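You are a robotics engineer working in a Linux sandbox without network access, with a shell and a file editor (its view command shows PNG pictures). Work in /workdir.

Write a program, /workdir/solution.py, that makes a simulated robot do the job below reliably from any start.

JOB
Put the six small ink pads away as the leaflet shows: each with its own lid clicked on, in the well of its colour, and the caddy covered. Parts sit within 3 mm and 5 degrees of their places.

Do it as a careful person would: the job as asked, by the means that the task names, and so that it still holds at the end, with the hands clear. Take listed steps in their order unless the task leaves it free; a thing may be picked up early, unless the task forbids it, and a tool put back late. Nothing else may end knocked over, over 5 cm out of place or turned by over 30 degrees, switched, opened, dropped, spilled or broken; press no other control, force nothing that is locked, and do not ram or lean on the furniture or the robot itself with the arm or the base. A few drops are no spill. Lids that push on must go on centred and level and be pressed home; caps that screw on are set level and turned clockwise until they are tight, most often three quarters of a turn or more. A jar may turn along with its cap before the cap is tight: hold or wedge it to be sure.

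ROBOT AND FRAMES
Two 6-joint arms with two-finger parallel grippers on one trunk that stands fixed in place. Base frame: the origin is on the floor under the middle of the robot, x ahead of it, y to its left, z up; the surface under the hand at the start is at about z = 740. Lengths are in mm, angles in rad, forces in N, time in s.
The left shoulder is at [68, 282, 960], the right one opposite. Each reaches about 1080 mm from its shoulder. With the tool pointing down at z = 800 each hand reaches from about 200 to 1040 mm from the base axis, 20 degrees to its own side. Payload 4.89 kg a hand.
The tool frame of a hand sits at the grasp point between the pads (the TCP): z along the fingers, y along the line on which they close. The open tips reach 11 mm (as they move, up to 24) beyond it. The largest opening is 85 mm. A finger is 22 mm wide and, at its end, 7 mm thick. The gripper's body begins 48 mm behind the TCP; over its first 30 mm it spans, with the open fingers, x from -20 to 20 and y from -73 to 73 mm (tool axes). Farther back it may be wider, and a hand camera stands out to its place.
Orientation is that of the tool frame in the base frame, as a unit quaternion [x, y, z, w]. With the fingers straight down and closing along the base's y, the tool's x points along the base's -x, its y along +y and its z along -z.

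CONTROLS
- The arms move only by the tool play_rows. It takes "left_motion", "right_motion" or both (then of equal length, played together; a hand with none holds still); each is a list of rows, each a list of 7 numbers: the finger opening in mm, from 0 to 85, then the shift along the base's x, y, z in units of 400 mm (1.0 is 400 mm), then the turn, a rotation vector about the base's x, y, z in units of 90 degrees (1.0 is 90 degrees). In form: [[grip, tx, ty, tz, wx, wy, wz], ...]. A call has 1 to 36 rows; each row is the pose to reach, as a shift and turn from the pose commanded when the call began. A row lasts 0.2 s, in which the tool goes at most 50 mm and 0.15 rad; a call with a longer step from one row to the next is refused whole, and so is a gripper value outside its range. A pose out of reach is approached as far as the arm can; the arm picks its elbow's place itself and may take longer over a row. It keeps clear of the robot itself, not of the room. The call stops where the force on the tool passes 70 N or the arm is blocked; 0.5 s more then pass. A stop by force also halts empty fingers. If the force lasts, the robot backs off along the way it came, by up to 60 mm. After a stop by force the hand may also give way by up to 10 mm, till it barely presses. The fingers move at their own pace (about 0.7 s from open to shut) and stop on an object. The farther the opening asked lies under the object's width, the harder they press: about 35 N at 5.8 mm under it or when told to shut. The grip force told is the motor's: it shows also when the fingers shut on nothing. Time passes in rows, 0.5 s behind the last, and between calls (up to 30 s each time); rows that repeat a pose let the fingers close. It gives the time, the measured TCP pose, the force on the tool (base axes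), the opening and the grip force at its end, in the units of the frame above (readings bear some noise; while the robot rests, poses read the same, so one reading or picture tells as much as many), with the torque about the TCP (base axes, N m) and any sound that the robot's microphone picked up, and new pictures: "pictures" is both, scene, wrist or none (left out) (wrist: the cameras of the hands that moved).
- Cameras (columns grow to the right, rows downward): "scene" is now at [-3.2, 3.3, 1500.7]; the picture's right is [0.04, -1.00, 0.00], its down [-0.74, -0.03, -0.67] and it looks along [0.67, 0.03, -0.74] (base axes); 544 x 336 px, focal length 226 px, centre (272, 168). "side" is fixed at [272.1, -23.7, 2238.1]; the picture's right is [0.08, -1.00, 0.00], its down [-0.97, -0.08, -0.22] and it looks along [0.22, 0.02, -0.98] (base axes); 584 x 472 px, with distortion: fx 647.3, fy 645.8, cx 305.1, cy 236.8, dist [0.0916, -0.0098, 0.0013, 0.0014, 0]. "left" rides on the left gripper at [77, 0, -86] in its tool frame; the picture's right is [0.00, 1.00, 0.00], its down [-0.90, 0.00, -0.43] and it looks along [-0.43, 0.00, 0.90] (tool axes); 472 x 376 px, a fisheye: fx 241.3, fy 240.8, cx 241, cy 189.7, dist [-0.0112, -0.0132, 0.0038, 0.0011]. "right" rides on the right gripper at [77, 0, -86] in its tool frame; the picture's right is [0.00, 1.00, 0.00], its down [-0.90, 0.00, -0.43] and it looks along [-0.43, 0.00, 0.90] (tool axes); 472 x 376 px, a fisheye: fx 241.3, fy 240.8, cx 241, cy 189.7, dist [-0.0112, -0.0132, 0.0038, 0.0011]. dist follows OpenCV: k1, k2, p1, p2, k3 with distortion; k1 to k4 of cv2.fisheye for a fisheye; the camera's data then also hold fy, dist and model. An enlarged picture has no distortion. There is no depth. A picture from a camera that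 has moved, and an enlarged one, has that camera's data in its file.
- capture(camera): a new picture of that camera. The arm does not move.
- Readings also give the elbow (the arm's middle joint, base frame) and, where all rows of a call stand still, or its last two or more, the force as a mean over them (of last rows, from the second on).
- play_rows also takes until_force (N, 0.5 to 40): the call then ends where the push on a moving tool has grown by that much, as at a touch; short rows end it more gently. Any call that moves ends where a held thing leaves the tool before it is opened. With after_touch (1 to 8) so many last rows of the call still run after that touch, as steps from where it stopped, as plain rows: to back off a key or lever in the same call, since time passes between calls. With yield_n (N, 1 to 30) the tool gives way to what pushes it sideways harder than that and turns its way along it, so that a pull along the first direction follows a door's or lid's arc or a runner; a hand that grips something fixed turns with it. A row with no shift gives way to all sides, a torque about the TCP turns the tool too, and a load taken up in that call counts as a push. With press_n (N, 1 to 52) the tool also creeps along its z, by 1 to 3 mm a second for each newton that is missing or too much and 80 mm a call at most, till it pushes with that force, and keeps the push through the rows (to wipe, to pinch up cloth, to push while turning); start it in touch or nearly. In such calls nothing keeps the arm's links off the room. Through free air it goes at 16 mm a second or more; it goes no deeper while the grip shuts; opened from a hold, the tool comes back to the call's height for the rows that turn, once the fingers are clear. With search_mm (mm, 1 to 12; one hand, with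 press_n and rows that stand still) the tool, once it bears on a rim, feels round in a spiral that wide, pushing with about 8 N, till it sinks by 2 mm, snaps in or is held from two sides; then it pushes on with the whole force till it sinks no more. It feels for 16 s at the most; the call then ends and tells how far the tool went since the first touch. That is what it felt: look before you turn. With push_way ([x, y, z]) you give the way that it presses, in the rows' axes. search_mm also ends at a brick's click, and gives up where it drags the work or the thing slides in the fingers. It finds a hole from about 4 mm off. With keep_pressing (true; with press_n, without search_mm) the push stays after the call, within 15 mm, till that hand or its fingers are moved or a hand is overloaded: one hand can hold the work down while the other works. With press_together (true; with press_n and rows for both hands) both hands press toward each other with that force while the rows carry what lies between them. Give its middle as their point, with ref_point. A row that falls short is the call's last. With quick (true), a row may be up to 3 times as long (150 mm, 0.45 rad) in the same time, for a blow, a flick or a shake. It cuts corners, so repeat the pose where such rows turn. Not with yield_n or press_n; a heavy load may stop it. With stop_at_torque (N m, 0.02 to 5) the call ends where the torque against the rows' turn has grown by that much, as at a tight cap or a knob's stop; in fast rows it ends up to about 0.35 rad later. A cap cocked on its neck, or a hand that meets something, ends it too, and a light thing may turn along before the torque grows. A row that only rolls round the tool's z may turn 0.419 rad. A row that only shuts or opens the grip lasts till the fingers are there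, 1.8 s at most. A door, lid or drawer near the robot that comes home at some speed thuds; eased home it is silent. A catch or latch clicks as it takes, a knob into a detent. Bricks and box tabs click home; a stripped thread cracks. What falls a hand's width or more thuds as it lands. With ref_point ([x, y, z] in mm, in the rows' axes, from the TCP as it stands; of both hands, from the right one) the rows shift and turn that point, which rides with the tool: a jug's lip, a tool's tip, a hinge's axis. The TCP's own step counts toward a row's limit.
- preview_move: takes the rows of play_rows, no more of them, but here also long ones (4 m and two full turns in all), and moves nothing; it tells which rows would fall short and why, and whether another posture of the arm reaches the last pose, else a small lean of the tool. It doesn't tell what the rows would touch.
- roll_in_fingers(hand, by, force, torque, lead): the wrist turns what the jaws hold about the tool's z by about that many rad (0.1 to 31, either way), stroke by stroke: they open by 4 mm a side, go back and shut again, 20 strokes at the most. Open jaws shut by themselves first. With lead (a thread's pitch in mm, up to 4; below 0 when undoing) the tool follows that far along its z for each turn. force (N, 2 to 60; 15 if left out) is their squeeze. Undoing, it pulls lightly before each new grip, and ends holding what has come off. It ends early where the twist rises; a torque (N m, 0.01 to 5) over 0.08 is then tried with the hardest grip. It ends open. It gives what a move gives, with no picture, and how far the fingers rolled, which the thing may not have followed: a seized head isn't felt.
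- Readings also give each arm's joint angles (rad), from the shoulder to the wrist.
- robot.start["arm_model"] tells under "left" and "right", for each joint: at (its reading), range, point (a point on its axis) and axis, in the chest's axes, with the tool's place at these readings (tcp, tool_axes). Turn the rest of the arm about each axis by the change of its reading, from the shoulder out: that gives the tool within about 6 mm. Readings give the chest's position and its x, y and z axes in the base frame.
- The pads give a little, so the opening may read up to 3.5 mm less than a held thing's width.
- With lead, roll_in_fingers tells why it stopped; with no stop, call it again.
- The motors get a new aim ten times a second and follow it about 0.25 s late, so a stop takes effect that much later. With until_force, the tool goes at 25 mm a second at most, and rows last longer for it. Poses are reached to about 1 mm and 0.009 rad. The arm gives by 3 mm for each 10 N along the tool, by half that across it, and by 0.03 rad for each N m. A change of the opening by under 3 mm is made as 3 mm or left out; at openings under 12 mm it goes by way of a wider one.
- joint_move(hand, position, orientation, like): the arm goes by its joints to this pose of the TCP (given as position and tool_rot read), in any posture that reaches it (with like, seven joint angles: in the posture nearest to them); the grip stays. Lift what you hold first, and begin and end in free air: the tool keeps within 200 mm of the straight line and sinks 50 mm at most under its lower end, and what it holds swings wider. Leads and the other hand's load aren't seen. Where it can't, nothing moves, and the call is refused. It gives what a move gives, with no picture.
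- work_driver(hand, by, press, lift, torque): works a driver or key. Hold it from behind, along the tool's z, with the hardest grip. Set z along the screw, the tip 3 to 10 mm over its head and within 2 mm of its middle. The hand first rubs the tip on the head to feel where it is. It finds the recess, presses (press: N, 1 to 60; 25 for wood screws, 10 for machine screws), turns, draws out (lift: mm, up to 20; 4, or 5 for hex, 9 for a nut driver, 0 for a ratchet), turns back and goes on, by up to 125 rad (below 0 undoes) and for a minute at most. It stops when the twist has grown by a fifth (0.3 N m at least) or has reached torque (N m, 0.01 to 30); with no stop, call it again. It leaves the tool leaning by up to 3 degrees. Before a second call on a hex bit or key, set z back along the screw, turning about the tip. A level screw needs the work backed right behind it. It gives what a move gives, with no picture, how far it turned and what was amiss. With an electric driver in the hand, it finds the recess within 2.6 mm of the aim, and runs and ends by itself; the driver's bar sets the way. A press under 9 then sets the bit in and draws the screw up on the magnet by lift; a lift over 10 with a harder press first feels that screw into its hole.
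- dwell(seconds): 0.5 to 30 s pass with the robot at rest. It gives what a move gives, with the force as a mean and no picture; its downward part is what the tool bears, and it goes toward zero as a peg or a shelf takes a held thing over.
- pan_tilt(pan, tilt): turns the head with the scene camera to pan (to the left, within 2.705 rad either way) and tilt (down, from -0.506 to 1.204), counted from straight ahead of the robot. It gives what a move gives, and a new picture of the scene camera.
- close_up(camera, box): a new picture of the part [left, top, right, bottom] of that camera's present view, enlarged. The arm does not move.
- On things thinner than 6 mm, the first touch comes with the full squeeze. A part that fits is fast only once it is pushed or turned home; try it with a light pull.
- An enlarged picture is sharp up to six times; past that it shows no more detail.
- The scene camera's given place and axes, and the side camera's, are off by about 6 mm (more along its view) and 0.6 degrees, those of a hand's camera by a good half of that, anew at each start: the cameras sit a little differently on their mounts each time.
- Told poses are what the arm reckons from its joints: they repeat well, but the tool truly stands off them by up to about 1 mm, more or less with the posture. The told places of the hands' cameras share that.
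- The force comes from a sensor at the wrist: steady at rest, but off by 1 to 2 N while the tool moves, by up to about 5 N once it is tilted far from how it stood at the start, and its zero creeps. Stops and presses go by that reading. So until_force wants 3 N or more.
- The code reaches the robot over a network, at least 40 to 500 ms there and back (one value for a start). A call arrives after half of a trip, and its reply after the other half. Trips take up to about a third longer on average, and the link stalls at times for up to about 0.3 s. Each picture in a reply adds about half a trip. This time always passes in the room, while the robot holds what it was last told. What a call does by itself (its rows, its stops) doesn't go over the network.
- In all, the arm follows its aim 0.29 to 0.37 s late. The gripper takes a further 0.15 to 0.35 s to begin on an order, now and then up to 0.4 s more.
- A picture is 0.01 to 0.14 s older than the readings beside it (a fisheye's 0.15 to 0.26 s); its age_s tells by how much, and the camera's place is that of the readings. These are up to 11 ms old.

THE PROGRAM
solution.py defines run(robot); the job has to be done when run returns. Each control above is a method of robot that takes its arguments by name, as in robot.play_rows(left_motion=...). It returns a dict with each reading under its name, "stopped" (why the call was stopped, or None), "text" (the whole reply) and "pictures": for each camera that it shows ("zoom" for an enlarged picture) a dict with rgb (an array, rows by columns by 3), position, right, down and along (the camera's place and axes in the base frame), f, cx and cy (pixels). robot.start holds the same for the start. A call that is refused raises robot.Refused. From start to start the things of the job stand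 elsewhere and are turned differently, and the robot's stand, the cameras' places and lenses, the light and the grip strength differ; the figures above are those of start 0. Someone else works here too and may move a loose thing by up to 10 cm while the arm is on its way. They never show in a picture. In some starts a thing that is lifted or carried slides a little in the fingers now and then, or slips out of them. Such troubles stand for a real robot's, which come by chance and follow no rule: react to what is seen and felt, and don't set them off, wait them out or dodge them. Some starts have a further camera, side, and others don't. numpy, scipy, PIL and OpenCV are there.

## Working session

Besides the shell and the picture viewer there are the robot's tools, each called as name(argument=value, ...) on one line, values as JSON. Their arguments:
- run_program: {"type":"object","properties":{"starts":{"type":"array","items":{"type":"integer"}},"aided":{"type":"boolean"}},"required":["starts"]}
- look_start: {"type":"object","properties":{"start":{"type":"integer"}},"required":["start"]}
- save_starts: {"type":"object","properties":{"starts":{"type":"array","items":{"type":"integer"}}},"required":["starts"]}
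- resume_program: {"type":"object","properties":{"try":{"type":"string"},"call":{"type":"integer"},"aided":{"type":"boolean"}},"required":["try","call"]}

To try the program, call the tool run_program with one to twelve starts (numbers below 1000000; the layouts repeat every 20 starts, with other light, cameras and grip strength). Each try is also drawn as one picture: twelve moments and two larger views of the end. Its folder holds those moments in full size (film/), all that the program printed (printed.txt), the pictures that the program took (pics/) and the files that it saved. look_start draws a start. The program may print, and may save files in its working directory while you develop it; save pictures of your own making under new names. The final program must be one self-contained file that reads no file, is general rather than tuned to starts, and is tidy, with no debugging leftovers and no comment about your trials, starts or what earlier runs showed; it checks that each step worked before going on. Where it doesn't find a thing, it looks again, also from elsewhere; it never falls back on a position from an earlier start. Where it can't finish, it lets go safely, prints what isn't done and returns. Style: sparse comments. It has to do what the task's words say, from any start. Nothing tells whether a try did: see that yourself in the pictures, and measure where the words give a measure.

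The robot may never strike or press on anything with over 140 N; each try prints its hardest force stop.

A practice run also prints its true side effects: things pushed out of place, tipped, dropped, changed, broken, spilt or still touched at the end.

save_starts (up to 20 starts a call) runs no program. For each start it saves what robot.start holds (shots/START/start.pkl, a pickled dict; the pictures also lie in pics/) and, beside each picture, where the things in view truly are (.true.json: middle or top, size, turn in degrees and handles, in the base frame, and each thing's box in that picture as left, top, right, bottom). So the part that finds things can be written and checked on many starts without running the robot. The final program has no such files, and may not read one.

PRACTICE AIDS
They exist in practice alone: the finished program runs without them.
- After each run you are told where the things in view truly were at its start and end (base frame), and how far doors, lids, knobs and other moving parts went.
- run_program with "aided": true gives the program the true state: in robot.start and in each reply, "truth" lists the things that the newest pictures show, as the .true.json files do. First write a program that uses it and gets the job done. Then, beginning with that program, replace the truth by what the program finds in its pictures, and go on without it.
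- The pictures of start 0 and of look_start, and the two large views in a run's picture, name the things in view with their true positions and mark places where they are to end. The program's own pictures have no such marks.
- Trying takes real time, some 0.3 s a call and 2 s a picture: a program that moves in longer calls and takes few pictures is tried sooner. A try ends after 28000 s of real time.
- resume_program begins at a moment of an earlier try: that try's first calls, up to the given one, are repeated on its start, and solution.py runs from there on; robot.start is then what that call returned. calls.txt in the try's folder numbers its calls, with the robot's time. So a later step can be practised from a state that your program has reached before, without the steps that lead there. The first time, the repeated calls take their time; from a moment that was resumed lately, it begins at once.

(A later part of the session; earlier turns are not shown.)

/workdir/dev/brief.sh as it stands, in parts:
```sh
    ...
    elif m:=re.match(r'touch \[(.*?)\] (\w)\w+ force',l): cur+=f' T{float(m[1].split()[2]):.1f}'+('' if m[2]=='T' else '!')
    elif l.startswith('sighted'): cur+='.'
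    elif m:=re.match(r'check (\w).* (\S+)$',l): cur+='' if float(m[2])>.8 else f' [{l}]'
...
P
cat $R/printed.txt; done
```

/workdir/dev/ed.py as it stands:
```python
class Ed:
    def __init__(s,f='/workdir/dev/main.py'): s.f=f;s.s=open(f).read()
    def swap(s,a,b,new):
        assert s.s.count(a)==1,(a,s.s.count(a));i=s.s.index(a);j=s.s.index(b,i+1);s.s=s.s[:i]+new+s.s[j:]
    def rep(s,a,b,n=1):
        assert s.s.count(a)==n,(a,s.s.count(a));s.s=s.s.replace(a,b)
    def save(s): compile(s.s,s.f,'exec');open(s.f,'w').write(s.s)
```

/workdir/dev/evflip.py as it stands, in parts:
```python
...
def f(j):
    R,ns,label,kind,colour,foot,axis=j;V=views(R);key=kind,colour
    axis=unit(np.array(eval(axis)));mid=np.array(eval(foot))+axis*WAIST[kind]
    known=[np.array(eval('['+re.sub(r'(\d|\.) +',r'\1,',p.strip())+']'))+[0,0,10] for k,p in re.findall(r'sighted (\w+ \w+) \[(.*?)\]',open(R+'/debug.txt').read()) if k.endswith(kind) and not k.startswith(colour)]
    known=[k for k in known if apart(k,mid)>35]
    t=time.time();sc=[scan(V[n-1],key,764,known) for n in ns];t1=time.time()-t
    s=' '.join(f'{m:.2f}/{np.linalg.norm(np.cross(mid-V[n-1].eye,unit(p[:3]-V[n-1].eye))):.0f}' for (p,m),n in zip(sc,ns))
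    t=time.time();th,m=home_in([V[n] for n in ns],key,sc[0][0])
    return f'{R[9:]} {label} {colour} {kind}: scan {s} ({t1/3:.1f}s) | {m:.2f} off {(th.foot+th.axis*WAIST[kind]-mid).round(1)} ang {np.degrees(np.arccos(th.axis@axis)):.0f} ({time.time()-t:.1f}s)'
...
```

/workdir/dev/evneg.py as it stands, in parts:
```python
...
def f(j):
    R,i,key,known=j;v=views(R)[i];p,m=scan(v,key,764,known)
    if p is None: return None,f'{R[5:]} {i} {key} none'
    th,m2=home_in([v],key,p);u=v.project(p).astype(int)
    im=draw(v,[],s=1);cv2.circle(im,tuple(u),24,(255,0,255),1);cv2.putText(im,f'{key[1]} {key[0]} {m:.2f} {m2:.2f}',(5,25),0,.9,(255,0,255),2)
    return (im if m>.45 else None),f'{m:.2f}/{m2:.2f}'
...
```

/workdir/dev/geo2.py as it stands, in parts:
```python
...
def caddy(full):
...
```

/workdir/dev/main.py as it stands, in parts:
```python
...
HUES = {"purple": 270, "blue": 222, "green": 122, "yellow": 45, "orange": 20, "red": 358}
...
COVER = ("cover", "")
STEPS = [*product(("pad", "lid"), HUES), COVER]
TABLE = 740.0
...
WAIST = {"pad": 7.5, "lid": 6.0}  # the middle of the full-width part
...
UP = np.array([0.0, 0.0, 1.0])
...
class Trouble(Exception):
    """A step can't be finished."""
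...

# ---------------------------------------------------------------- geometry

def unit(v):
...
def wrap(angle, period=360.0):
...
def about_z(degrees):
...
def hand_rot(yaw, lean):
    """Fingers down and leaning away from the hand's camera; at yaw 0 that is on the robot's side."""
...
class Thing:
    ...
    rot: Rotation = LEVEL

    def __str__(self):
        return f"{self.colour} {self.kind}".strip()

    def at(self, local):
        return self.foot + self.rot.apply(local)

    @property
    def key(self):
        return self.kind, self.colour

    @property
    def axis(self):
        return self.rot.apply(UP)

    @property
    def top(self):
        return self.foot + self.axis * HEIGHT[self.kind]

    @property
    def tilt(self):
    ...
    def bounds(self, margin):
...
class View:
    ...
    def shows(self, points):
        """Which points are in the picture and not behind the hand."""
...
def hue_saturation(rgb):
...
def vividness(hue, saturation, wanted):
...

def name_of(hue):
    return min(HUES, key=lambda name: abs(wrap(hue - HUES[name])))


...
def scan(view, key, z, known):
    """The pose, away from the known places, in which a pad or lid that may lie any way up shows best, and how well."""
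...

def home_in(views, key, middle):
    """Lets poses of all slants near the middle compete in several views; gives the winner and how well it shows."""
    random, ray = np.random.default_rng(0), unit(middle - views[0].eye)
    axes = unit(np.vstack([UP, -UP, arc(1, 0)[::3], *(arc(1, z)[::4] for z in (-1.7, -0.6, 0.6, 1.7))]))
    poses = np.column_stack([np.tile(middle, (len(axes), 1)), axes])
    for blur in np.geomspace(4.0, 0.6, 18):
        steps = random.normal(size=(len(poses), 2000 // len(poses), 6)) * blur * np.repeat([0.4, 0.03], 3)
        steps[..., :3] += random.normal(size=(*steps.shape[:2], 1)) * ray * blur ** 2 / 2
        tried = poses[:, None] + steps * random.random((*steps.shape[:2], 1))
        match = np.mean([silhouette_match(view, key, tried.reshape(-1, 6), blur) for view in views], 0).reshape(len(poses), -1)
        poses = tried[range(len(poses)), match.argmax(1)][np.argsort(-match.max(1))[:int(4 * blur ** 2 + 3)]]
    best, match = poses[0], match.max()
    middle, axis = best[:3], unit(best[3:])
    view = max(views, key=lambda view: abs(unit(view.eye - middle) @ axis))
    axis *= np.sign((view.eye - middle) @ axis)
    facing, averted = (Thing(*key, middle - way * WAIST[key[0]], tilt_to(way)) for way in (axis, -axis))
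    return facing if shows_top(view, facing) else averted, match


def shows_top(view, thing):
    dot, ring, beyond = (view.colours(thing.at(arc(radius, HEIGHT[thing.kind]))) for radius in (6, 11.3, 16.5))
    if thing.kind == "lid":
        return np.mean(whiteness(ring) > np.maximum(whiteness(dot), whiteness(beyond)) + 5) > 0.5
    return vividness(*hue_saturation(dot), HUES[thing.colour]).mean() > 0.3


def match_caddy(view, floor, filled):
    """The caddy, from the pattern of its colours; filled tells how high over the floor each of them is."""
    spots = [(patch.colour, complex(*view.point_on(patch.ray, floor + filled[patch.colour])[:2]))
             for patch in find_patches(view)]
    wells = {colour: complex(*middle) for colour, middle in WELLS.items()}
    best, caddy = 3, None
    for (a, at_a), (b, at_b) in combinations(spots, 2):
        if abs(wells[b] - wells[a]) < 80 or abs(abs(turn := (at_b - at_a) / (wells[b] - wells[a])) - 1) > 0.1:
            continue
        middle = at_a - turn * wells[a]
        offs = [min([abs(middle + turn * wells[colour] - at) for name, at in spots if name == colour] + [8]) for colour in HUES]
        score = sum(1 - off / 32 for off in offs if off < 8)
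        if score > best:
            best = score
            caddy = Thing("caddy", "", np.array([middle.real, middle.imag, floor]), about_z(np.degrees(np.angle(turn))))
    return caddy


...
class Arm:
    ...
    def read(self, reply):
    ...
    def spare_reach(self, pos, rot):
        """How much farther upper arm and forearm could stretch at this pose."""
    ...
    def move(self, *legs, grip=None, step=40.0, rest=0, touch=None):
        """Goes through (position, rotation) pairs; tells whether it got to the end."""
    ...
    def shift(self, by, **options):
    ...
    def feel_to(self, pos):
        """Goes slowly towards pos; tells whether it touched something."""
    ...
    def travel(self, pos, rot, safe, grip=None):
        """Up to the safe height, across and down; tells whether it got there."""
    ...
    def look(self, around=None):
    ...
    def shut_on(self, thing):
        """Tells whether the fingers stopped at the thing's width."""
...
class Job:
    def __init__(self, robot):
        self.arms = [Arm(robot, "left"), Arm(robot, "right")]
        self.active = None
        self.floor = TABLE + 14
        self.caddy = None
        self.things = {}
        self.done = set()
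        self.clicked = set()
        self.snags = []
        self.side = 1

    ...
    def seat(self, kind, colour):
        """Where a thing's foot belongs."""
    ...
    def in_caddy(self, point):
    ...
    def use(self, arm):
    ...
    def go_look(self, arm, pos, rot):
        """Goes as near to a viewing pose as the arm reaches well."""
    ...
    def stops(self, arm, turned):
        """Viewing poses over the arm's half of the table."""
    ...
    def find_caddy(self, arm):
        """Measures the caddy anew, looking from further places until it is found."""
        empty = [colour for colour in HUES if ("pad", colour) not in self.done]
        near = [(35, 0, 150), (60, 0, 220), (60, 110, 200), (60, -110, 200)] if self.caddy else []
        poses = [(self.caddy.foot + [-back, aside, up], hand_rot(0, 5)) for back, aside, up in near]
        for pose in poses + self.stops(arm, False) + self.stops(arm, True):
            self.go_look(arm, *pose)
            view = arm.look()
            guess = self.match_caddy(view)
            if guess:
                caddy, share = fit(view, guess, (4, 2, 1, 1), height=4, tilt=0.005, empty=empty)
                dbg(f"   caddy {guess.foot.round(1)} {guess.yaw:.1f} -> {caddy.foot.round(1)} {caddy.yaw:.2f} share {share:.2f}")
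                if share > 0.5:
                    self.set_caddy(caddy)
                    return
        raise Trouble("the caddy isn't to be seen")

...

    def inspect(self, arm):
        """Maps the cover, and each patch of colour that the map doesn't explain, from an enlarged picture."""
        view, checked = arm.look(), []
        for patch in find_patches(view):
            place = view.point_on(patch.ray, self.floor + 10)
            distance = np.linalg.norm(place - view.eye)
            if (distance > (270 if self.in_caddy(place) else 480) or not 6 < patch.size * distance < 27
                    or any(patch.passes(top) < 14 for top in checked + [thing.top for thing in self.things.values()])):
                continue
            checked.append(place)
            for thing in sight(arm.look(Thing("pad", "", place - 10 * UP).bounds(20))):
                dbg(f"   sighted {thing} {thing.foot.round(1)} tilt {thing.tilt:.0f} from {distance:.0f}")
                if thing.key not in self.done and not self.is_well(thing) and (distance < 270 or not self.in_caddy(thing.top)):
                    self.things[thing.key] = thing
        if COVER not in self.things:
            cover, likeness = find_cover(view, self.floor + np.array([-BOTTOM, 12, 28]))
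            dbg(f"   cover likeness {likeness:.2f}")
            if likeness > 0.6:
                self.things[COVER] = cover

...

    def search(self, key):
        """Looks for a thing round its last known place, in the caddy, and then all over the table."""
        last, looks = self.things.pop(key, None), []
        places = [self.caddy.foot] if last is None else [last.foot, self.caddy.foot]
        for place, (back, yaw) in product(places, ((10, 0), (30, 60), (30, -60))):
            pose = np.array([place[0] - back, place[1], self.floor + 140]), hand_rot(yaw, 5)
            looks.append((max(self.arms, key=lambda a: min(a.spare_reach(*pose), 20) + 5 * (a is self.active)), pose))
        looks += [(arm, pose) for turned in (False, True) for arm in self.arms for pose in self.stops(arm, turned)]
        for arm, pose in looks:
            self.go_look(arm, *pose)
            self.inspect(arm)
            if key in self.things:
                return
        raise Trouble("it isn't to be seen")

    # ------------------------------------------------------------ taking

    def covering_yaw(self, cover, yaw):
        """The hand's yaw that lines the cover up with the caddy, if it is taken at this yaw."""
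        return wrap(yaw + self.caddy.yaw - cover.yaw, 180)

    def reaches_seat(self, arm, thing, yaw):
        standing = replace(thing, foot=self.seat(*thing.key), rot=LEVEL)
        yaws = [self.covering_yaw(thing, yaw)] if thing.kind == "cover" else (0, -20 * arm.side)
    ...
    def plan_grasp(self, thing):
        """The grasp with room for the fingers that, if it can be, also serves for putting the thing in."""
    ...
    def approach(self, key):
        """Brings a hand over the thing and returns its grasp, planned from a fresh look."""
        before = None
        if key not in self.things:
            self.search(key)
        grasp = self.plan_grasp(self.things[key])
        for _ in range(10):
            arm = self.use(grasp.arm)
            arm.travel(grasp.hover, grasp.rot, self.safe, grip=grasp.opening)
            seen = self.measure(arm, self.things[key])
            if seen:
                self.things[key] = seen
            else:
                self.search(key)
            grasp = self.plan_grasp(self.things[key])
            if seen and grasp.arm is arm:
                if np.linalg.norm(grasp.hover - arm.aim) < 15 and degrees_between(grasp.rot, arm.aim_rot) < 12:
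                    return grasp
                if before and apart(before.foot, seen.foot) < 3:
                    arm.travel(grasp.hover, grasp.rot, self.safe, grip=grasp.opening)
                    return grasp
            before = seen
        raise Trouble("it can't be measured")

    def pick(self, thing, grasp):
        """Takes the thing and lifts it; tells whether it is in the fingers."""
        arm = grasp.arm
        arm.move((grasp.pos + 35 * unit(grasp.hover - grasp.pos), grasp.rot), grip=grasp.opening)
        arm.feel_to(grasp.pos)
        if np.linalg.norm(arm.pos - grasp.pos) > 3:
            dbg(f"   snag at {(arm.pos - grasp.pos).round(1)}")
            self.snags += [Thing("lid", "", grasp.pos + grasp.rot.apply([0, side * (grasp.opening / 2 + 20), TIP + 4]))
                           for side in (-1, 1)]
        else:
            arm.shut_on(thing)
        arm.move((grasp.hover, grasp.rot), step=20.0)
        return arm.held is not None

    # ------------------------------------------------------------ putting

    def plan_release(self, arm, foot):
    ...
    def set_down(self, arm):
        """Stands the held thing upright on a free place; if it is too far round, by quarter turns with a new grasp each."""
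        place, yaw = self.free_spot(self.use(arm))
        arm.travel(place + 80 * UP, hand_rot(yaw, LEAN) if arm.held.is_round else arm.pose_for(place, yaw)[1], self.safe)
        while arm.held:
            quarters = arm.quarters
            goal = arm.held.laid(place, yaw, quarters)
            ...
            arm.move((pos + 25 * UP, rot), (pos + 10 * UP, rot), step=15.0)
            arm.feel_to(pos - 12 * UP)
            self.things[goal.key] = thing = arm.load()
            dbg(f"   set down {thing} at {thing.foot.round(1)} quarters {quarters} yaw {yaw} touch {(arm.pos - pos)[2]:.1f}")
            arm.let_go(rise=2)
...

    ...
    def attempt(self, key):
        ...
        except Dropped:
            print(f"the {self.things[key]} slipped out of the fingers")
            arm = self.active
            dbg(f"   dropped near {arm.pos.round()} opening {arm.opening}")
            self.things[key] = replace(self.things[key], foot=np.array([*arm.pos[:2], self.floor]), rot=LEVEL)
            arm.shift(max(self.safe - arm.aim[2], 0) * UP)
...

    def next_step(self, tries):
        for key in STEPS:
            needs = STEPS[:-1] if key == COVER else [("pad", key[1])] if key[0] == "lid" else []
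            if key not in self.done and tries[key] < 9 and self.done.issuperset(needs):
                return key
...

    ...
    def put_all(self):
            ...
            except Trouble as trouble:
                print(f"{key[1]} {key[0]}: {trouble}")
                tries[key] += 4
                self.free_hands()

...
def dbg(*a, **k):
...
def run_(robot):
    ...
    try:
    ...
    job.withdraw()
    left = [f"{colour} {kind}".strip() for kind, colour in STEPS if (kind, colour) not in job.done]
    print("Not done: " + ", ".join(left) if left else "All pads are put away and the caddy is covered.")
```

View /tmp/a.png

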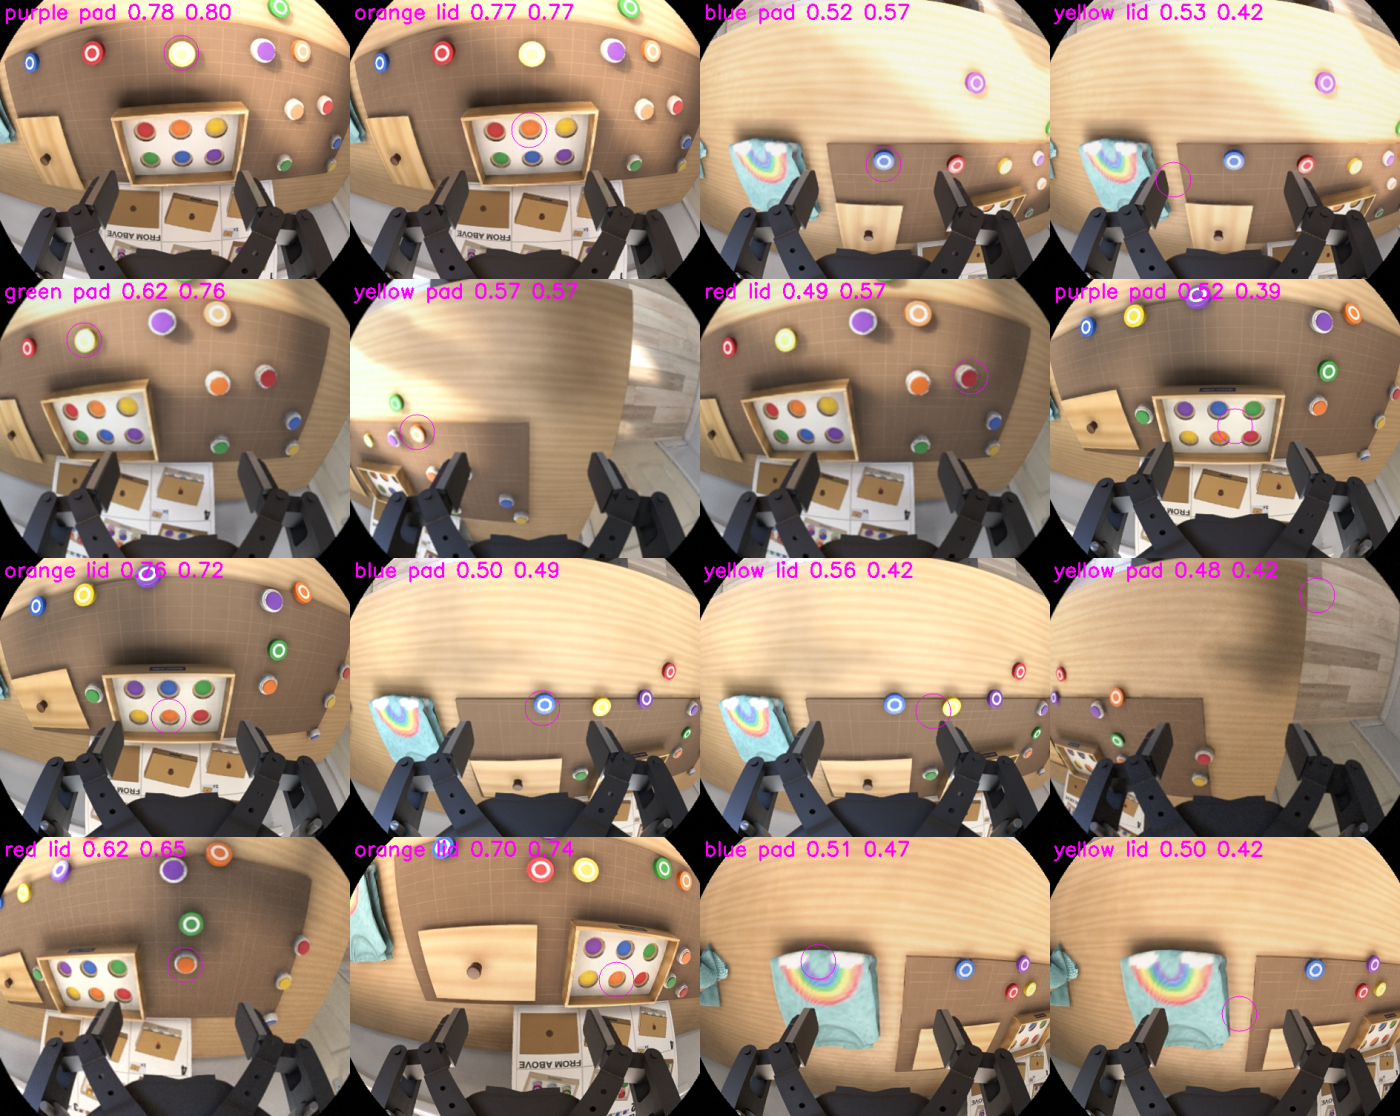

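```bash
cd /workdir && cat > /tmp/e.py <<'E'
import sys; sys.path.insert(0,'dev')
from ed import Ed
e=Ed()
e.rep('''    return vividness(*hue_saturation(dot), HUES[thing.colour]).mean() > 0.3''','''    return hue_saturation(dot)[1].mean() > 0.26''')
e.rep('''        self.things = {}
''','''        self.things = {}
        self.last_seen = {}
''')
e.rep('''    def inspect(self, arm):
''','''    def inspect(self, arm, view):
''')
e.rep('''        view, checked = arm.look(), []
''','''        checked = []
''')
e.rep('''                self.go_look(arm, *pose)
                self.inspect(arm)

''','''                self.go_look(arm, *pose)
                self.inspect(arm, arm.look())

''')
e.swap('''    def search(self, key):''','''    # ------------------------------------------------------------ taking''','''    def looks_at(self, place):
        """Hands and poses to see a place from three sides."""
        poses = [(np.array([*place[:2], self.floor + 135]) - about_z(yaw).apply([back, 0, 0]), hand_rot(yaw, lean))
                 for back, yaw, lean in ((10, 0, 5), (40, 60, 5), (70, -60, 15))]
        arm = max(self.arms, key=lambda arm: min(arm.spare_reach(*poses[0]), 20) + 5 * (arm is self.active))
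        return [(arm, pose) for pose in poses]

    def find_fallen(self, view, key, ruled_out):
        """Maps a pad or lid that lies on its side or upside down, if the view hints at one."""
        known = [thing for thing in self.things.values() if thing.is_round]
        bare = [thing.top for thing in known if not (key[0] == "lid" and thing.kind == "pad" and self.in_caddy(thing.top))]
        place, match = scan(view, key, self.floor + 10, bare + ruled_out)
        dbg(f"   scan {match:.2f}")
        if match < 0.55:
            return
        views = []
        for arm, pose in self.looks_at(place):
            self.go_look(arm, *pose)
            views.append(arm.look(Thing(*key, place - 10 * UP).bounds(22)))
        thing, match = home_in(views, key, place, unit(place - view.eye))
        dbg(f"   fallen {thing} {thing.waist.round(1)} axis {thing.axis.round(2)} match {match:.2f}")
        if match > 0.57 and thing.waist[2] > TABLE and all(np.linalg.norm(other.waist - thing.waist) > 9 for other in known):
            self.things[key] = thing
        ruled_out.append(place)

    def forget(self, key):
        if key in self.things:
            self.last_seen[key] = self.things.pop(key).foot

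    def search(self, key):
        """Looks for a thing round its last known place, in the caddy, and then all over the table."""
        self.forget(key)
        looks, ruled_out = self.looks_at(self.last_seen[key]) if key in self.last_seen else [], []
        looks += self.looks_at(self.caddy.foot)
        looks += [(arm, pose) for turned in (False, True) for arm in self.arms for pose in self.stops(arm, turned)]
        for arm, pose in looks:
            self.go_look(arm, *pose)
            view = arm.look()
            self.inspect(arm, view)
            if key not in self.things and key != COVER:
                self.find_fallen(view, key, ruled_out)
            if key in self.things:
                return
        raise Trouble("it isn't to be seen")

''')
e.rep('''def home_in(views, key, middle):
    """Lets poses of all slants near the middle compete in several views; gives the winner and how well it shows."""
    random, ray = np.random.default_rng(0), unit(middle - views[0].eye)
''','''def home_in(views, key, middle, ray):
    """Lets poses of all slants, about the middle and along the ray, compete; gives the winner and how well it shows."""
    random = np.random.default_rng(0)
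''')
e.rep('''    @property
    def tilt(self):''','''    @property
    def waist(self):
        return self.foot + self.axis * WAIST[self.kind]

    @property
    def tilt(self):''')
e.rep('''        grasp = self.plan_grasp(self.things[key])
        for _ in range(10):
            arm = self.use(grasp.arm)
            arm.travel(grasp.hover, grasp.rot, self.safe, grip=grasp.opening)
''','''        grasp = self.plan_grasp(self.things[key])
        for _ in range(10):
            arm = self.use(grasp.arm)
            arm.travel(grasp.hover, grasp.rot, self.safe, grip=grasp.opening)
            if self.things[key].tilt > 45:
                return grasp
''')
e.rep('''        arm.move((grasp.hover, grasp.rot), step=20.0)
        return arm.held is not None
''','''        arm.move((grasp.hover, grasp.rot), step=20.0)
        if not arm.held:
            self.forget(thing.key)
        return arm.held is not None
''')
e.rep('''            arm.feel_to(pos - 12 * UP)
            self.things[goal.key]''','''            if arm.feel_to(pos - 12 * UP) and arm.pos[2] > pos[2] + 4:
                dbg(f"   early touch {(arm.pos - pos)[2]:.1f} {arm.force}")
                arm.feel_to(pos - 12 * UP)
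            self.things[goal.key]''')
e.rep('''                arm.shut_on(thing)
            arm.shift((25''','''                if not arm.shut_on(thing):
                    self.forget(thing.key)
            arm.shift((25''')
e.swap('''            self.things[key] = replace(self.things[key], foot=np.array([*arm.pos''','''    def next_step''','''            self.forget(key)
            self.last_seen[key] = arm.pos
            arm.shift(max(self.safe - arm.aim[2], 0) * UP)
            return False

''')
e.rep('''print(f"the {self.things[key]} slipped out of the fingers")''','''print(f"{name(key)}: slipped out of the fingers")''')
e.rep('''print(f"{key[1]} {key[0]}: {trouble}")''','''print(f"{name(key)}: {trouble}")''')
e.rep('''left = [f"{colour} {kind}".strip() for kind, colour in STEPS if (kind, colour) not in job.done]''','''left = [name(key) for key in STEPS if key not in job.done]''')
e.rep('''# ---------------------------------------------------------------- geometry
''','''def name(key):
    return f"{key[1]} {key[0]}".strip()


# ---------------------------------------------------------------- geometry
''')
e.rep('''def name_of(hue):
    return min(HUES, key=lambda name: abs(wrap(hue - HUES[name])))''','''def colour_of(hue):
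    return min(HUES, key=lambda colour: abs(wrap(hue - HUES[colour])))''')
e.rep('''name_of(''','''colour_of(''',2)
e.rep('''for name, at in spots if name == colour]''','''for seen, at in spots if seen == colour]''')
e.rep('''tries[key] < 9''','''tries[key] < 12''')
e.rep('''tries[key] += 4''','''tries[key] += 5''')
e.save()
E
python /tmp/e.py; sed -i 's/key,sc\[0\]\[0\])/key,sc[0][0],unit(sc[0][0]-V[ns[0]-1].eye))/' dev/evflip.py; sed -i 's/home_in(\[v\],key,p)/home_in([v],key,p,unit(p-v.eye))/' dev/evneg.py
cat > dev/exp_drop.py <<'E'
_insert = Job.insert
_rng = np.random.default_rng()
_dropped = set()
def insert(self, arm):
    key = arm.held.key
    if key not in _dropped and _rng.random() < 0.6:
        _dropped.add(key)
        place = self.seat("pad", key[1]) + [*_rng.uniform(-25, 25, 2), 0]
        if _rng.random() < 0.3: place = self.caddy.foot + [-150, _rng.uniform(-100, 100), 0]
        lean = _rng.choice([15, 0, -30, -45]) if place[0] < 800 else _rng.choice([15, 35])
        arm.travel(place + 90 * UP, hand_rot(0, lean), self.safe)
        arm.held = None
        dbg(f"   DROP at {place.round()} lean {lean}")
        arm.move(grip=60)
        raise Dropped
    return _insert(self, arm)
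Job.insert = insert
E
cat dev/main.py > solution.py; echo >> solution.py; echo >> solution.py; cat dev/exp_drop.py >> solution.py
python - <<'P'
s=open('/workdir/dev/brief.sh').read()
s=s.replace("""    elif l.startswith('sighted')""","""    elif m:=re.match(r'scan (\\S+)',l): cur+=' n'+m[1][1:]
    elif m:=re.match(r'set down .* quarters (\\S+) yaw (\\S+) touch (\\S+)',l): cur+=f' D{m[1]}'+('' if abs(float(m[3]))<2.5 else f'({m[3]})')
    elif l.startswith('sighted')""",1)
s=s.replace("cat $R/printed.txt;","grep -v slipped $R/printed.txt;")
open('/workdir/dev/brief.sh','w').write(s)
P
```

```text
(no output)
```

run_program(starts=[47,49,58,42], aided=true)

```text
start 47: the program ran to its end; ended at 863 s after 480 calls; force stops 0; side effects: none; picture: runs/022_start47/film.png
truly, at the start (base frame, mm): ink caddy middle [720.0, 50.0, 768.0], turned -90.0 degrees; small ink pad middle [797.0, 486.0, 758.0], turned 4.0 degrees; small ink pad middle [628.0, 255.0, 759.0], turned 111.0 degrees; small ink pad middle [756.0, 336.0, 759.0], turned 85.0 degrees; small ink pad middle [718.0, 208.0, 759.0], turned 56.0 degrees; small ink pad middle [724.0, 419.0, 759.0], turned -105.0 degrees; small ink pad middle [478.0, 95.0, 756.0], turned 96.0 degrees; caddy cover middle [749.0, -297.0, 764.0], turned -174.0 degrees; small ink lid middle [493.0, -16.0, 754.0], turned -50.0 degrees; small ink lid middle [528.0, 223.0, 754.0], turned -1.0 degrees; small ink lid middle [549.0, -172.0, 754.0], turned -4.0 degrees; small ink lid middle [556.0, 290.0, 754.0], turned 103.0 degrees; small ink lid middle [521.0, -113.0, 754.0], turned 162.0 degrees; small ink lid middle [450.0, -237.0, 746.0], turned 22.0 degrees; brown project board middle [660.0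, 50.0, 744.0], turned -90.0 degrees; ink caddy leaflet middle [926.0, 50.0, 873.0], turned -90.0 degrees
truly, at the end (base frame, mm): ink caddy middle [720.0, 44.0, 768.0], turned -90.0 degrees; small ink pad middle [753.0, 107.0, 765.0], turned 101.0 degrees; small ink pad middle [753.0, 43.0, 765.0], turned -80.0 degrees; small ink pad middle [754.0, -20.0, 765.0], turned 175.0 degrees; small ink pad middle [687.0, 109.0, 765.0], turned 106.0 degrees; small ink pad middle [687.0, 45.0, 765.0], turned 143.0 degrees; small ink pad middle [686.0, -19.0, 765.0], turned 102.0 degrees; caddy cover middle [721.0, 43.0, 799.0], turned -90.0 degrees; small ink lid middle [753.0, 107.0, 775.0], turned -52.0 degrees; small ink lid middle [753.0, 43.0, 775.0], turned 3.0 degrees; small ink lid middle [754.0, -20.0, 775.0], turned -39.0 degrees; small ink lid middle [687.0, 109.0, 775.0], turned 118.0 degrees; small ink lid middle [687.0, 45.0, 775.0], turned 180.0 degrees; small ink lid middle [686.0, -19.0, 775.0], turned 25.0 degrees; folded teal t-shirt middle [595.0, -532.0, 771.0], turned -89.0 degrees; folded teal t-shirt middle [598.0, -528.0, 750.0], turned -91.0 degrees
purple pad: slipped out of the fingers
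blue pad: slipped out of the fingers
green pad: slipped out of the fingers
yellow pad: slipped out of the fingers
orange pad: slipped out of the fingers
blue lid: slipped out of the fingers
green lid: slipped out of the fingers
yellow lid: slipped out of the fingers
red lid: slipped out of the fingers
All pads are put away and the caddy is covered.

start 49: the program ran to its end; ended at 908 s after 691 calls; force stops 0; side effects: none; picture: runs/022_start49/film.png
truly, at the start (base frame, mm): ink caddy middle [770.0, 0.0, 768.0], turned -90.0 degrees; small ink pad middle [746.0, 357.0, 759.0], turned -23.0 degrees; small ink pad middle [755.0, 164.0, 759.0], turned 129.0 degrees; small ink pad middle [820.0, 415.0, 759.0], turned 114.0 degrees; small ink pad middle [841.0, 226.0, 759.0], turned 97.0 degrees; small ink pad middle [695.0, 261.0, 759.0], turned 52.0 degrees; small ink pad middle [646.0, 415.0, 759.0], turned -55.0 degrees; caddy cover middle [780.0, -275.0, 764.0], turned -90.0 degrees; small ink lid middle [621.0, -167.0, 754.0], turned -131.0 degrees; small ink lid middle [548.0, -120.0, 754.0], turned 100.0 degrees; small ink lid middle [529.0, -341.0, 751.0], turned 144.0 degrees; small ink lid middle [478.0, 29.0, 746.0], turned 15.0 degrees; small ink lid middle [633.0, -356.0, 754.0], turned 134.0 degrees; small ink lid middle [627.0, 68.0, 754.0], turned 38.0 degrees; brown project board middle [710.0, 0.0, 744.0], turned -90.0 degrees
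truly, at the end (base frame, mm): ink caddy middle [770.0, 0.0, 768.0], turned -90.0 degrees; small ink pad middle [803.0, 64.0, 765.0], turned 48.0 degrees; small ink pad middle [802.0, 0.0, 765.0], turned 130.0 degrees; small ink pad middle [803.0, -64.0, 765.0], turned 115.0 degrees; small ink pad middle [736.0, 65.0, 765.0], turned 107.0 degrees; small ink pad middle [736.0, 1.0, 765.0], turned 51.0 degrees; small ink pad middle [708.0, 29.0, 781.0], turned -90.0 degrees; caddy cover middle [780.0, -275.0, 764.0], turned -90.0 degrees; small ink lid middle [778.0, 74.0, 775.0], turned -130.0 degrees; small ink lid middle [802.0, 0.0, 775.0], turned 83.0 degrees; small ink lid middle [803.0, -64.0, 775.0], turned 147.0 degrees; small ink lid middle [736.0, 65.0, 775.0], turned 15.0 degrees; small ink lid middle [736.0, 1.0, 775.0], turned -26.0 degrees; small ink lid middle [627.0, 68.0, 754.0], turned 38.0 degrees; folded teal t-shirt middle [645.0, -582.0, 771.0], turned -89.0 degrees; folded teal t-shirt middle [648.0, -578.0, 750.0], turned -91.0 degrees
purple pad: slipped out of the fingers
purple pad: it isn't to be seen
purple pad: it isn't to be seen
green pad: slipped out of the fingers
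yellow pad: slipped out of the fingers
red pad: slipped out of the fingers
red pad: slipped out of the fingers
blue lid: slipped out of the fingers
orange lid: slipped out of the fingers
red lid: slipped out of the fingers
Not done: purple pad, purple lid, red lid, cover

start 58: the program ran to its end; ended at 1821 s after 923 calls; force stops 0; side effects: none; picture: runs/022_start58/film.png
truly, at the start (base frame, mm): ink caddy middle [811.0, -74.0, 768.0], turned 94.0 degrees; small ink pad middle [712.0, 232.0, 759.0], turned -27.0 degrees; small ink pad middle [730.0, 145.0, 759.0], turned 57.0 degrees; small ink pad middle [884.0, 359.0, 759.0], turned -17.0 degrees; small ink pad middle [864.0, 166.0, 759.0], turned 81.0 degrees; small ink pad middle [804.0, 325.0, 759.0], turned -62.0 degrees; small ink pad middle [630.0, 56.0, 759.0], turned -93.0 degrees; caddy cover middle [850.0, -406.0, 764.0], turned -2.0 degrees; small ink lid middle [633.0, -218.0, 754.0], turned 147.0 degrees; small ink lid middle [615.0, 137.0, 754.0], turned -13.0 degrees; small ink lid middle [647.0, -74.0, 754.0], turned -65.0 degrees; small ink lid middle [544.0, 88.0, 746.0], turned -140.0 degrees; small ink lid middle [620.0, -369.0, 754.0], turned 169.0 degrees; small ink lid middle [465.0, -202.0, 746.0], turned -109.0 degrees
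truly, at the end (base frame, mm): ink caddy middle [811.0, -74.0, 768.0], turned 93.0 degrees; small ink pad middle [782.0, -140.0, 765.0], turned -22.0 degrees; small ink pad middle [777.0, -76.0, 765.0], turned 57.0 degrees; small ink pad middle [773.0, -12.0, 765.0], turned -12.0 degrees; small ink pad middle [848.0, -136.0, 765.0], turned 36.0 degrees; small ink pad middle [845.0, -72.0, 765.0], turned -2.0 degrees; small ink pad middle [650.0, 6.0, 759.0], turned -86.0 degrees; caddy cover middle [850.0, -406.0, 764.0], turned -2.0 degrees; small ink lid middle [763.0, -160.0, 776.0], turned 39.0 degrees; small ink lid middle [777.0, -76.0, 775.0], turned 106.0 degrees; small ink lid middle [773.0, -12.0, 775.0], turned -60.0 degrees; small ink lid middle [848.0, -136.0, 775.0], turned -114.0 degrees; small ink lid middle [845.0, -72.0, 775.0], turned -170.0 degrees; small ink lid middle [465.0, -202.0, 746.0], turned -109.0 degrees; folded teal t-shirt middle [695.0, -632.0, 771.0], turned -89.0 degrees; folded teal t-shirt middle [698.0, -628.0, 750.0], turned -91.0 degrees
purple pad: slipped out of the fingers
purple pad: it isn't to be seen
purple pad: it isn't to be seen
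blue pad: slipped out of the fingers
green pad: slipped out of the fingers
blue lid: slipped out of the fingers
green lid: slipped out of the fingers
orange lid: slipped out of the fingers
red lid: slipped out of the fingers
red lid: it isn't to be seen
red lid: it isn't to be seen
Not done: purple pad, purple lid, red lid, cover

start 42: the program ran to its end; ended at 1575 s after 1083 calls; force stops 0; side effects: small ink lid blue on the floor; picture: runs/022_start42/film.png
truly, at the start (base frame, mm): ink caddy middle [770.0, 0.0, 768.0], turned -90.0 degrees; small ink pad middle [716.0, 437.0, 757.0], turned -178.0 degrees; small ink pad middle [710.0, 233.0, 759.0], turned 66.0 degrees; small ink pad middle [807.0, 377.0, 759.0], turned -25.0 degrees; small ink pad middle [736.0, 165.0, 759.0], turned -95.0 degrees; small ink pad middle [765.0, 310.0, 759.0], turned 155.0 degrees; small ink pad middle [558.0, 334.0, 759.0], turned 68.0 degrees; caddy cover middle [780.0, -275.0, 764.0], turned -90.0 degrees; small ink lid middle [531.0, -34.0, 752.0], turned 1.0 degrees; small ink lid middle [531.0, -155.0, 751.0], turned 82.0 degrees; small ink lid middle [571.0, -396.0, 754.0], turned 173.0 degrees; small ink lid middle [438.0, -213.0, 746.0], turned -9.0 degrees; small ink lid middle [642.0, -411.0, 754.0], turned 157.0 degrees; small ink lid middle [586.0, -294.0, 754.0], turned 103.0 degrees; brown project board middle [710.0, 0.0, 744.0], turned -90.0 degrees
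truly, at the end (base frame, mm): ink caddy middle [769.0, -4.0, 768.0], turned -91.0 degrees; small ink pad middle [803.0, 60.0, 765.0], turned -89.0 degrees; small ink pad middle [801.0, -5.0, 765.0], turned 40.0 degrees; small ink pad middle [800.0, -68.0, 765.0], turned -29.0 degrees; small ink pad middle [605.0, 0.0, 759.0], turned 63.0 degrees; small ink pad middle [736.0, -4.0, 765.0], turned 151.0 degrees; small ink pad middle [736.0, -67.0, 765.0], turned -87.0 degrees; caddy cover middle [779.0, -275.0, 764.0], turned -90.0 degrees; small ink lid middle [803.0, 60.0, 775.0], turned -18.0 degrees; small ink lid middle [801.0, -5.0, 775.0], turned 81.0 degrees; small ink lid middle [800.0, -68.0, 775.0], turned 130.0 degrees; small ink lid middle [438.0, -213.0, 746.0], turned -9.0 degrees; small ink lid middle [858.0, 512.0, 6.0], turned 67.0 degrees; small ink lid middle [771.0, -100.0, 781.0], turned -3.0 degrees; folded teal t-shirt middle [645.0, -582.0, 771.0], turned -89.0 degrees; folded teal t-shirt middle [648.0, -578.0, 750.0], turned -91.0 degrees
purple pad: slipped out of the fingers
blue pad: slipped out of the fingers
green pad: slipped out of the fingers
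green pad: it isn't to be seen
orange pad: slipped out of the fingers
purple lid: slipped out of the fingers
purple lid: it isn't to be seen
purple lid: it isn't to be seen
blue lid: slipped out of the fingers
blue lid: it isn't to be seen
blue lid: it isn't to be seen
yellow lid: slipped out of the fingers
red lid: slipped out of the fingers
Not done: green pad, purple lid, blue lid, green lid, cover
```

```bash
cd /workdir; bash dev/brief.sh runs/022* | sed -E 's/ \[dropped near [^]]*\] opening [0-9.]*\]/ X/g'
```

```text
== runs/022_start42
ready: K lz754./0.89 rz754.6/0.90......c1.0.........mmmmmmmmmmmmm | pP: s [DROP at [713. -88. 754.] lean 0] X | pP:.. n.70 [#38 fallen purple pad [822.2 -12.1 775.1] axis [-0.04 0.02 -1. ] match 0.81] D2 D1 D0 | pP: s T-0.1l s | bP: s [DROP at [620. -16. 754.] lean 15] X | bP:. s T-0.5l s | gP: s [DROP at [731. 74. 754.] lean 0] X | gP:. n.60 [#56 fallen green pad [735.5 62.8 765.7] axis [-0.06 0.68 -0.73] match 0.54]........ n.48... n.52... n.52.... n.52.... n.49.. n.52 n.32 n.45 n.33 n.44 n.34 n.47 n.49 n.52 n.46 n.44 n.46 n.45 n.45 n.51 n.48 | gP:. n.63 [#110 fallen green pad [735.7 61.1 768.4] axis [ 0.1 0.07 -0.99] match 0.61] [snag at [-0. -0.2 3.4]] | gP:.. n.60 [#119 fallen green pad [735.4 61.3 766.9] axis [-0.42 0.02 -0.91] match 0.62] [snag at [ 3.7 -0.3 8.1]] | gP:.. n.62 [#127 fallen green pad [736. 61.6 766.6] axis [ 0.05 0.13 -0.99] match 0.63] [snag at [-0.3 -0.7 4.9]] | gP:.. n.62 [#135 fallen green pad [735.3 61.6 766.5] axis [-0.52 0.53 -0.67] match 0.60] [snag at [-0.2 -0. 4.3]] | gP:.. n.61 [#145 fallen green pad [735.3 61.3 766.6] axis [-0.35 0.14 -0.93] match 0.60] [snag at [ 0.9 -0. 3.8]] | yP: s T-0.2l s | oP: s [DROP at [797. 10. 754.] lean -30] X | oP:. n.75 [#160 fallen orange pad [734.9 61.5 767.9] axis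 [-0.08 0.01 -1. ] match 0.72] D-2 D1(3.2) shut30.4 | oP: n.82 [#164 fallen orange pad [573.3 -0.7 762.2] axis [ 0.02 -0.01 -1. ] match 0.86] D2 D1(3.4) D0 | oP: [#165 no orange pad]. n.49 n.49 n.47... n.58 [#181 fallen orange pad [760.6 24. 781.8] axis [-0.35 -0.41 -0.84] match 0.67] D2 D1 D0 | oP: s T-0.4l s | rP: s21 T5.3l T5.9l T4.5l T6.7l T1.1l s | pL: s [DROP at [742. -74. 754.] lean 15] X | pL:. n.41 n.40... n.58 [#204 fallen purple lid [792.4 -93.5 782.2] axis [0.1 0.99 0.02] match 0.37]. n.38.. n.48.. n.29 n.40 n.00 n.00 n.00 n.40 n.00 n.06 n.00 n.39 n.00 n.00 n.00 n.43 n.00 n.09 n.00 | pL:. n.50 n.40.... n.57 [#257 fallen purple lid [794.3 -92.8 782.7] axis [-0.23 -0.97 -0.02] match 0.53]. n.38... n.41.. n.30 n.39 n.00 n.00 n.00 n.39 n.00 n.07 n.01 n.37 n.00 n.00 n.00 n.41 n.00 n.10 n.00 | bL: s s [DROP at [620. 23. 754.] lean -45] X | bL: n.36 n.00.. n.32. n.48... n.43.. n.41. n.42 n.00 n.00 n.00 n.43 n.00 n.38 n.00 n.48 n.00 n.00 n.00. n.38 n.00 n.36. n.37 | bL: n.39 n.00.. n.33. n.46... n.46.. n.43 n.42 n.00 n.00 n.00. n.45 n.00 n.41 n.00 n.42 n.00 n.00 n.00 n.38 n.00 n.37 n.38 | yL: s [DROP at [813. -56. 754.] lean 15] X | yL:.. s30 D-1 shut32.4 | yL: n.76 [#388 fallen yellow lid [641. -80. 754.7] axis [ 0.01 0.04 -1. ] match 0.84] D2 D1 D0 | yL: s T21.9r T21.9r T21.2r T22.2r T21.7r T21.9r T21.1r T21.5r T21.6r T21.1r T20.4r T20.4r T20.0r T20.0r T20.2r T19.5r T19.7r T20.4r D0 | yL: s T18.3r T16.8r T16.7r T17.0r T16.8r T16.6r T17.3r T16.8r T16.6r T16.0r T16.0r T15.2r T13.5r T13.5r T13.2r T1.4r P22T s | oL: s16 target3 T2.5r P19T s | rL: s16 [DROP at [779. 49. 754.] lean 15] X | rL:.. s28 T2.8r P14T s
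green pad: it isn't to be seen
purple lid: it isn't to be seen
purple lid: it isn't to be seen
blue lid: it isn't to be seen
blue lid: it isn't to be seen
Not done: green pad, purple lid, blue lid, green lid, cover
== runs/022_start47
ready: K lz754.5/0.90 rz754.4/0.90.....c1.0.........mmmmmmmmmmmmm | pP: s16 [DROP at [570. 66. 754.] lean 15] X | pP:. s T0.0l s | bP: s [DROP at [663. 42. 754.] lean -45] X | bP:... s T0.4l s | gP: s [DROP at [571. 142. 754.] lean -45] X | gP:. s T-0.2l s | yP: s X | yP:.... s | oP: s [DROP at [757. 71. 754.] lean 15] X | oP:.... n.74 [#74 fallen orange pad [736.6 20.8 775.4] axis [ 0.02 -0.06 -1. ] match 0.75] D2 D1 D0 | oP: s T0.7l s | rP: s23 T-0.1l s | pL: s T3.0l P14T s | bL: s [DROP at [570. 80. 754.] lean 15] X | bL:. s T2.5l P14T s | gL: s [DROP at [698. 110. 754.] lean 0] X | gL:.... s T1.6l P16T s | yL: s [DROP at [760. -7. 754.] lean 0] X | yL:.... s [snag at [ 0.5 -0.3 10.3]] | yL:..... s [snag at [-0.1 -0.5 10.3]] | yL:.... s s D0 | yL: s T1.5l25 P24F s P23T s | oL: s s shut30.4 | oL:. s T1.5l P20T s | rL: s [DROP at [572. 94. 754.] lean 0] X | rL:. s T1.1l P24T s | C: K s T0.7 s [cover off [ 0.5 -0.6 -0.7] tilt 0.0]
All pads are put away and the caddy is covered.
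== runs/022_start49
ready: K lz751.6/0.87 rz755./0.91.......c1.0........mmmmmmmmmmmmm | pP: s [DROP at [757. -52. 753.] lean -45] X | pP:.... n.52........ n.55 [#51 fallen purple pad [713.7 29. 775.5] axis [-0.84 -0.04 -0.54] match 0.45].... n.60 [#59 fallen purple pad [737.7 -63.2 764. ] axis [-0.46 0.26 -0.85] match 0.25]....... n.49.......... n.49........ n.51 n.43 n.36 n.47 n.44. n.47 n.41 n.50 n.49 n.52 n.43 n.46 n.44 n.44 n.44 n.48 n.49 | pP:.... n.50......... n.54.... n.49..... n.50........ n.52....... n.52.. n.51 n.34 n.48 n.39 n.52. n.41 n.49 n.49 n.58 [#164 fallen purple pad [714.9 28.4 780.2] axis [-0.85 -0.05 -0.52] match 0.46] n.43 n.47 n.44 n.49 n.45 n.49 n.49 | bP: s T2.7l s | gP: s [DROP at [620. 2. 753.] lean -30] X | gP:. s T4.3l T5.9l T0.7l s | yP: s X | yP:.... s s | oP: s T0.7l s | rP: s X | rP:.. s [DROP at [827. 75. 753.] lean 15] X | rP:.. s T2.7l s | bL: s s [DROP at [732. -19. 753.] lean 15] X | bL: n.60 [#217 fallen blue lid [723. -63.2 768.1] axis [ 0.04 -0.04 -1. ] match 0.74] D2(2.8) shut38.9 D1(2.5) D0 | bL: s T1.7r P14T s | gL: s T2.1r P19T s | yL: s16 T2.0r P20T s | oL: s [DROP at [796. -25. 753.] lean -45] X | oL:.. s s [snag at [ 0.1 0.4 25.3]] | oL:. s T1.4r P17T s | rL: s s [DROP at [783. 74. 753.] lean 0] X | rL:.. s27 [snag at [ 0.1 0.1 19.9]] | rL:.. s27 s27 [snag at [-0.5 -0.2 25.6]] | rL:.. s26 s27 [snag at [ 0.1 -0.3 21.9]] | rL:.. s26 s27 [snag at [ 0.1 -0.4 22.2]] | rL:.. s26 s27 [snag at [ 0.2 -0.5 21.6]] | rL:.. s26 s27 [snag at [-0.4 0.1 22.6]] | rL:.. s27 [snag at [ 0.2 -0.1 21.5]] | rL:.. s27 [snag at [ 0.1 0.4 22.3]] | rL:.. s26 s27 [snag at [-0.1 -0.2 22.5]] | rL:.. s26 s27 [snag at [-0.2 -0.3 22.1]] | rL:.. s26 s27 [snag at [ 0.1 0. 22. ]]
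purple pad: it isn't to be seen
purple pad: it isn't to be seen
Not done: purple pad, purple lid, red lid, cover
== runs/022_start58
ready: K lz753.1/0.90 rz754.2/0.87..........c.8.....mmmmmmmmmmmmm | pP: s [DROP at [831. 2. 754.] lean 15] X | pP:...... n.57 [#45 fallen purple pad [833.8 -12.7 776.8] axis [-0.64 -0.56 -0.52] match 0.52]............ n.57 [#56 fallen purple pad [823.2 -12.2 777.3] axis [-0.35 -0.7 -0.62] match 0.42] n.52...... n.49......... n.54.... n.52 n.47 n.42 n.54. n.50 n.47 n.36 n.47 n.49 n.48 n.48 n.49 n.49 n.46 n.47 n.53 n.52 | pP:...... n.54....... n.62 [#119 fallen purple pad [824.6 -15.9 775. ] axis [ 0.66 0.65 -0.37] match 0.45] n.47....... n.49....... n.56 [#140 fallen purple pad [834.1 -13.2 777.9] axis [-0.68 -0.59 -0.43] match 0.52]... n.55 [#149 fallen purple pad [802.1 -43.5 760. ] axis [0.95 0.1 0.28] match 0.46]. n.52 n.43 n.49 n.49 n.48 n.41 n.49 n.53. n.53 n.46 n.48 n.47 n.46 n.51 n.53 n.49 | bP: s [DROP at [827. -86. 754.] lean 15] X | bP:....... n.59 [#181 fallen blue pad [843.3 -69.6 773.4] axis [-0.99 0.13 -0.01] match 0.57] [snag at [ 0.6 -0. 13. ]] | bP:.... n.60 [#192 fallen blue pad [831.5 -15. 771.7] axis [-0.67 -0.53 -0.52] match 0.52]...... n.62 [#202 fallen blue pad [842.3 -70. 774.7] axis [-1. 0.08 0.01] match 0.62] [snag at [-0. -0.7 6.2]] | bP:..... n.60 [#212 fallen blue pad [825.8 -16.9 773.6] axis [ 0.7 0.53 -0.48] match 0.45]...... n.62 [#222 fallen blue pad [842.5 -70.2 774.3] axis [-1. 0.08 0.01] match 0.61] D1 [early touch 9.4 [-0.9 -0.9 0.4]] D0(9.4) | bP: [#223 no blue pad] n.82 [#228 fallen blue pad [650.3 7.7 763.8] axis [ 0.01 -0.01 -1. ] match 0.87] D2 D1 D0 | bP: s T1.4r60 s | gP: s [DROP at [661. -54. 754.] lean -30] X | gP: n.47. s T0.5r5 s | yP: s T-0.6l5 s | oP: [#244 no orange pad].. n.50..... n.65 [#256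 fallen orange pad [833.2 -12.7 775.6] axis [-0.64 -0.4 -0.65] match 0.62] D1 D0(2.5) | oP: [#257 no orange pad]. n.48 n.57 [#265 fallen orange pad [729.1 145.6 756.2] axis [0.33 0.26 0.91] match 0.38]. s T-1.1l s | rP: s T-0.1l5 s | bL: s X | bL:. s T2.1r P22F s P23T s | gL: s [DROP at [ 835. -112. 754.] lean 35] X | gL:.. s28 s28 [snag at [-0.2 0.2 3.9]] | gL:.. s28 T2.2r50 P14T s | yL: s T2.1r5 P22T s | oL: s [DROP at [661. -15. 754.] lean 0] X | oL: n.63 [#302 fallen orange lid [777.9 -76.5 762.3] axis [ 0.84 -0. -0.53] match 0.67] n.64 [#306 fallen orange lid [ 779.5 -138.1 765.8] axis [ 0.3 -0.59 -0.75] match 0.65] n.52. n.52. n.70 [#319 fallen orange lid [ 911.1 -206.2 755. ] axis [-0.09 0.02 -1. ] match 0.75] D2(2.9) D1 D0 | oL: s T2.1r P20T s | rL: s [DROP at [ 790. -148. 754.] lean -45] X | rL: n.61 [#328 fallen red lid [ 763.1 -160.4 784.1] axis [-0.47 -0.15 -0.87] match 0.55] n.58 [#333 fallen red lid [ 779.1 -145.5 771.3] axis [-0.36 0.5 -0.79] match 0.54].. n.41. n.44 n.41. n.36 n.36 n.25 n.23 n.24 n.36 n.29 n.23 n.33 n.35 n.31 n.24 n.23 n.32 n.37 n.40 n.37 | rL: n.63 [#370 fallen red lid [ 780.2 -145.6 771.4] axis [-0.47 0.51 -0.72] match 0.54] n.37.. n.63 [#376 fallen red lid [ 763.4 -161. 782.1] axis [-0.51 0.09 -0.86] match 0.53]. n.40 n.61 [#384 fallen red lid [ 762.9 -159.9 784.3] axis [-0.46 -0.07 -0.88] match 0.55]. n.31 n.35 n.25 n.21 n.23 n.35 n.27 n.24 n.33 n.26 n.35 n.21 n.24 n.32 n.37 n.38 n.33
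purple pad: it isn't to be seen
purple pad: it isn't to be seen
red lid: it isn't to be seen
red lid: it isn't to be seen
Not done: purple pad, purple lid, red lid, cover
```

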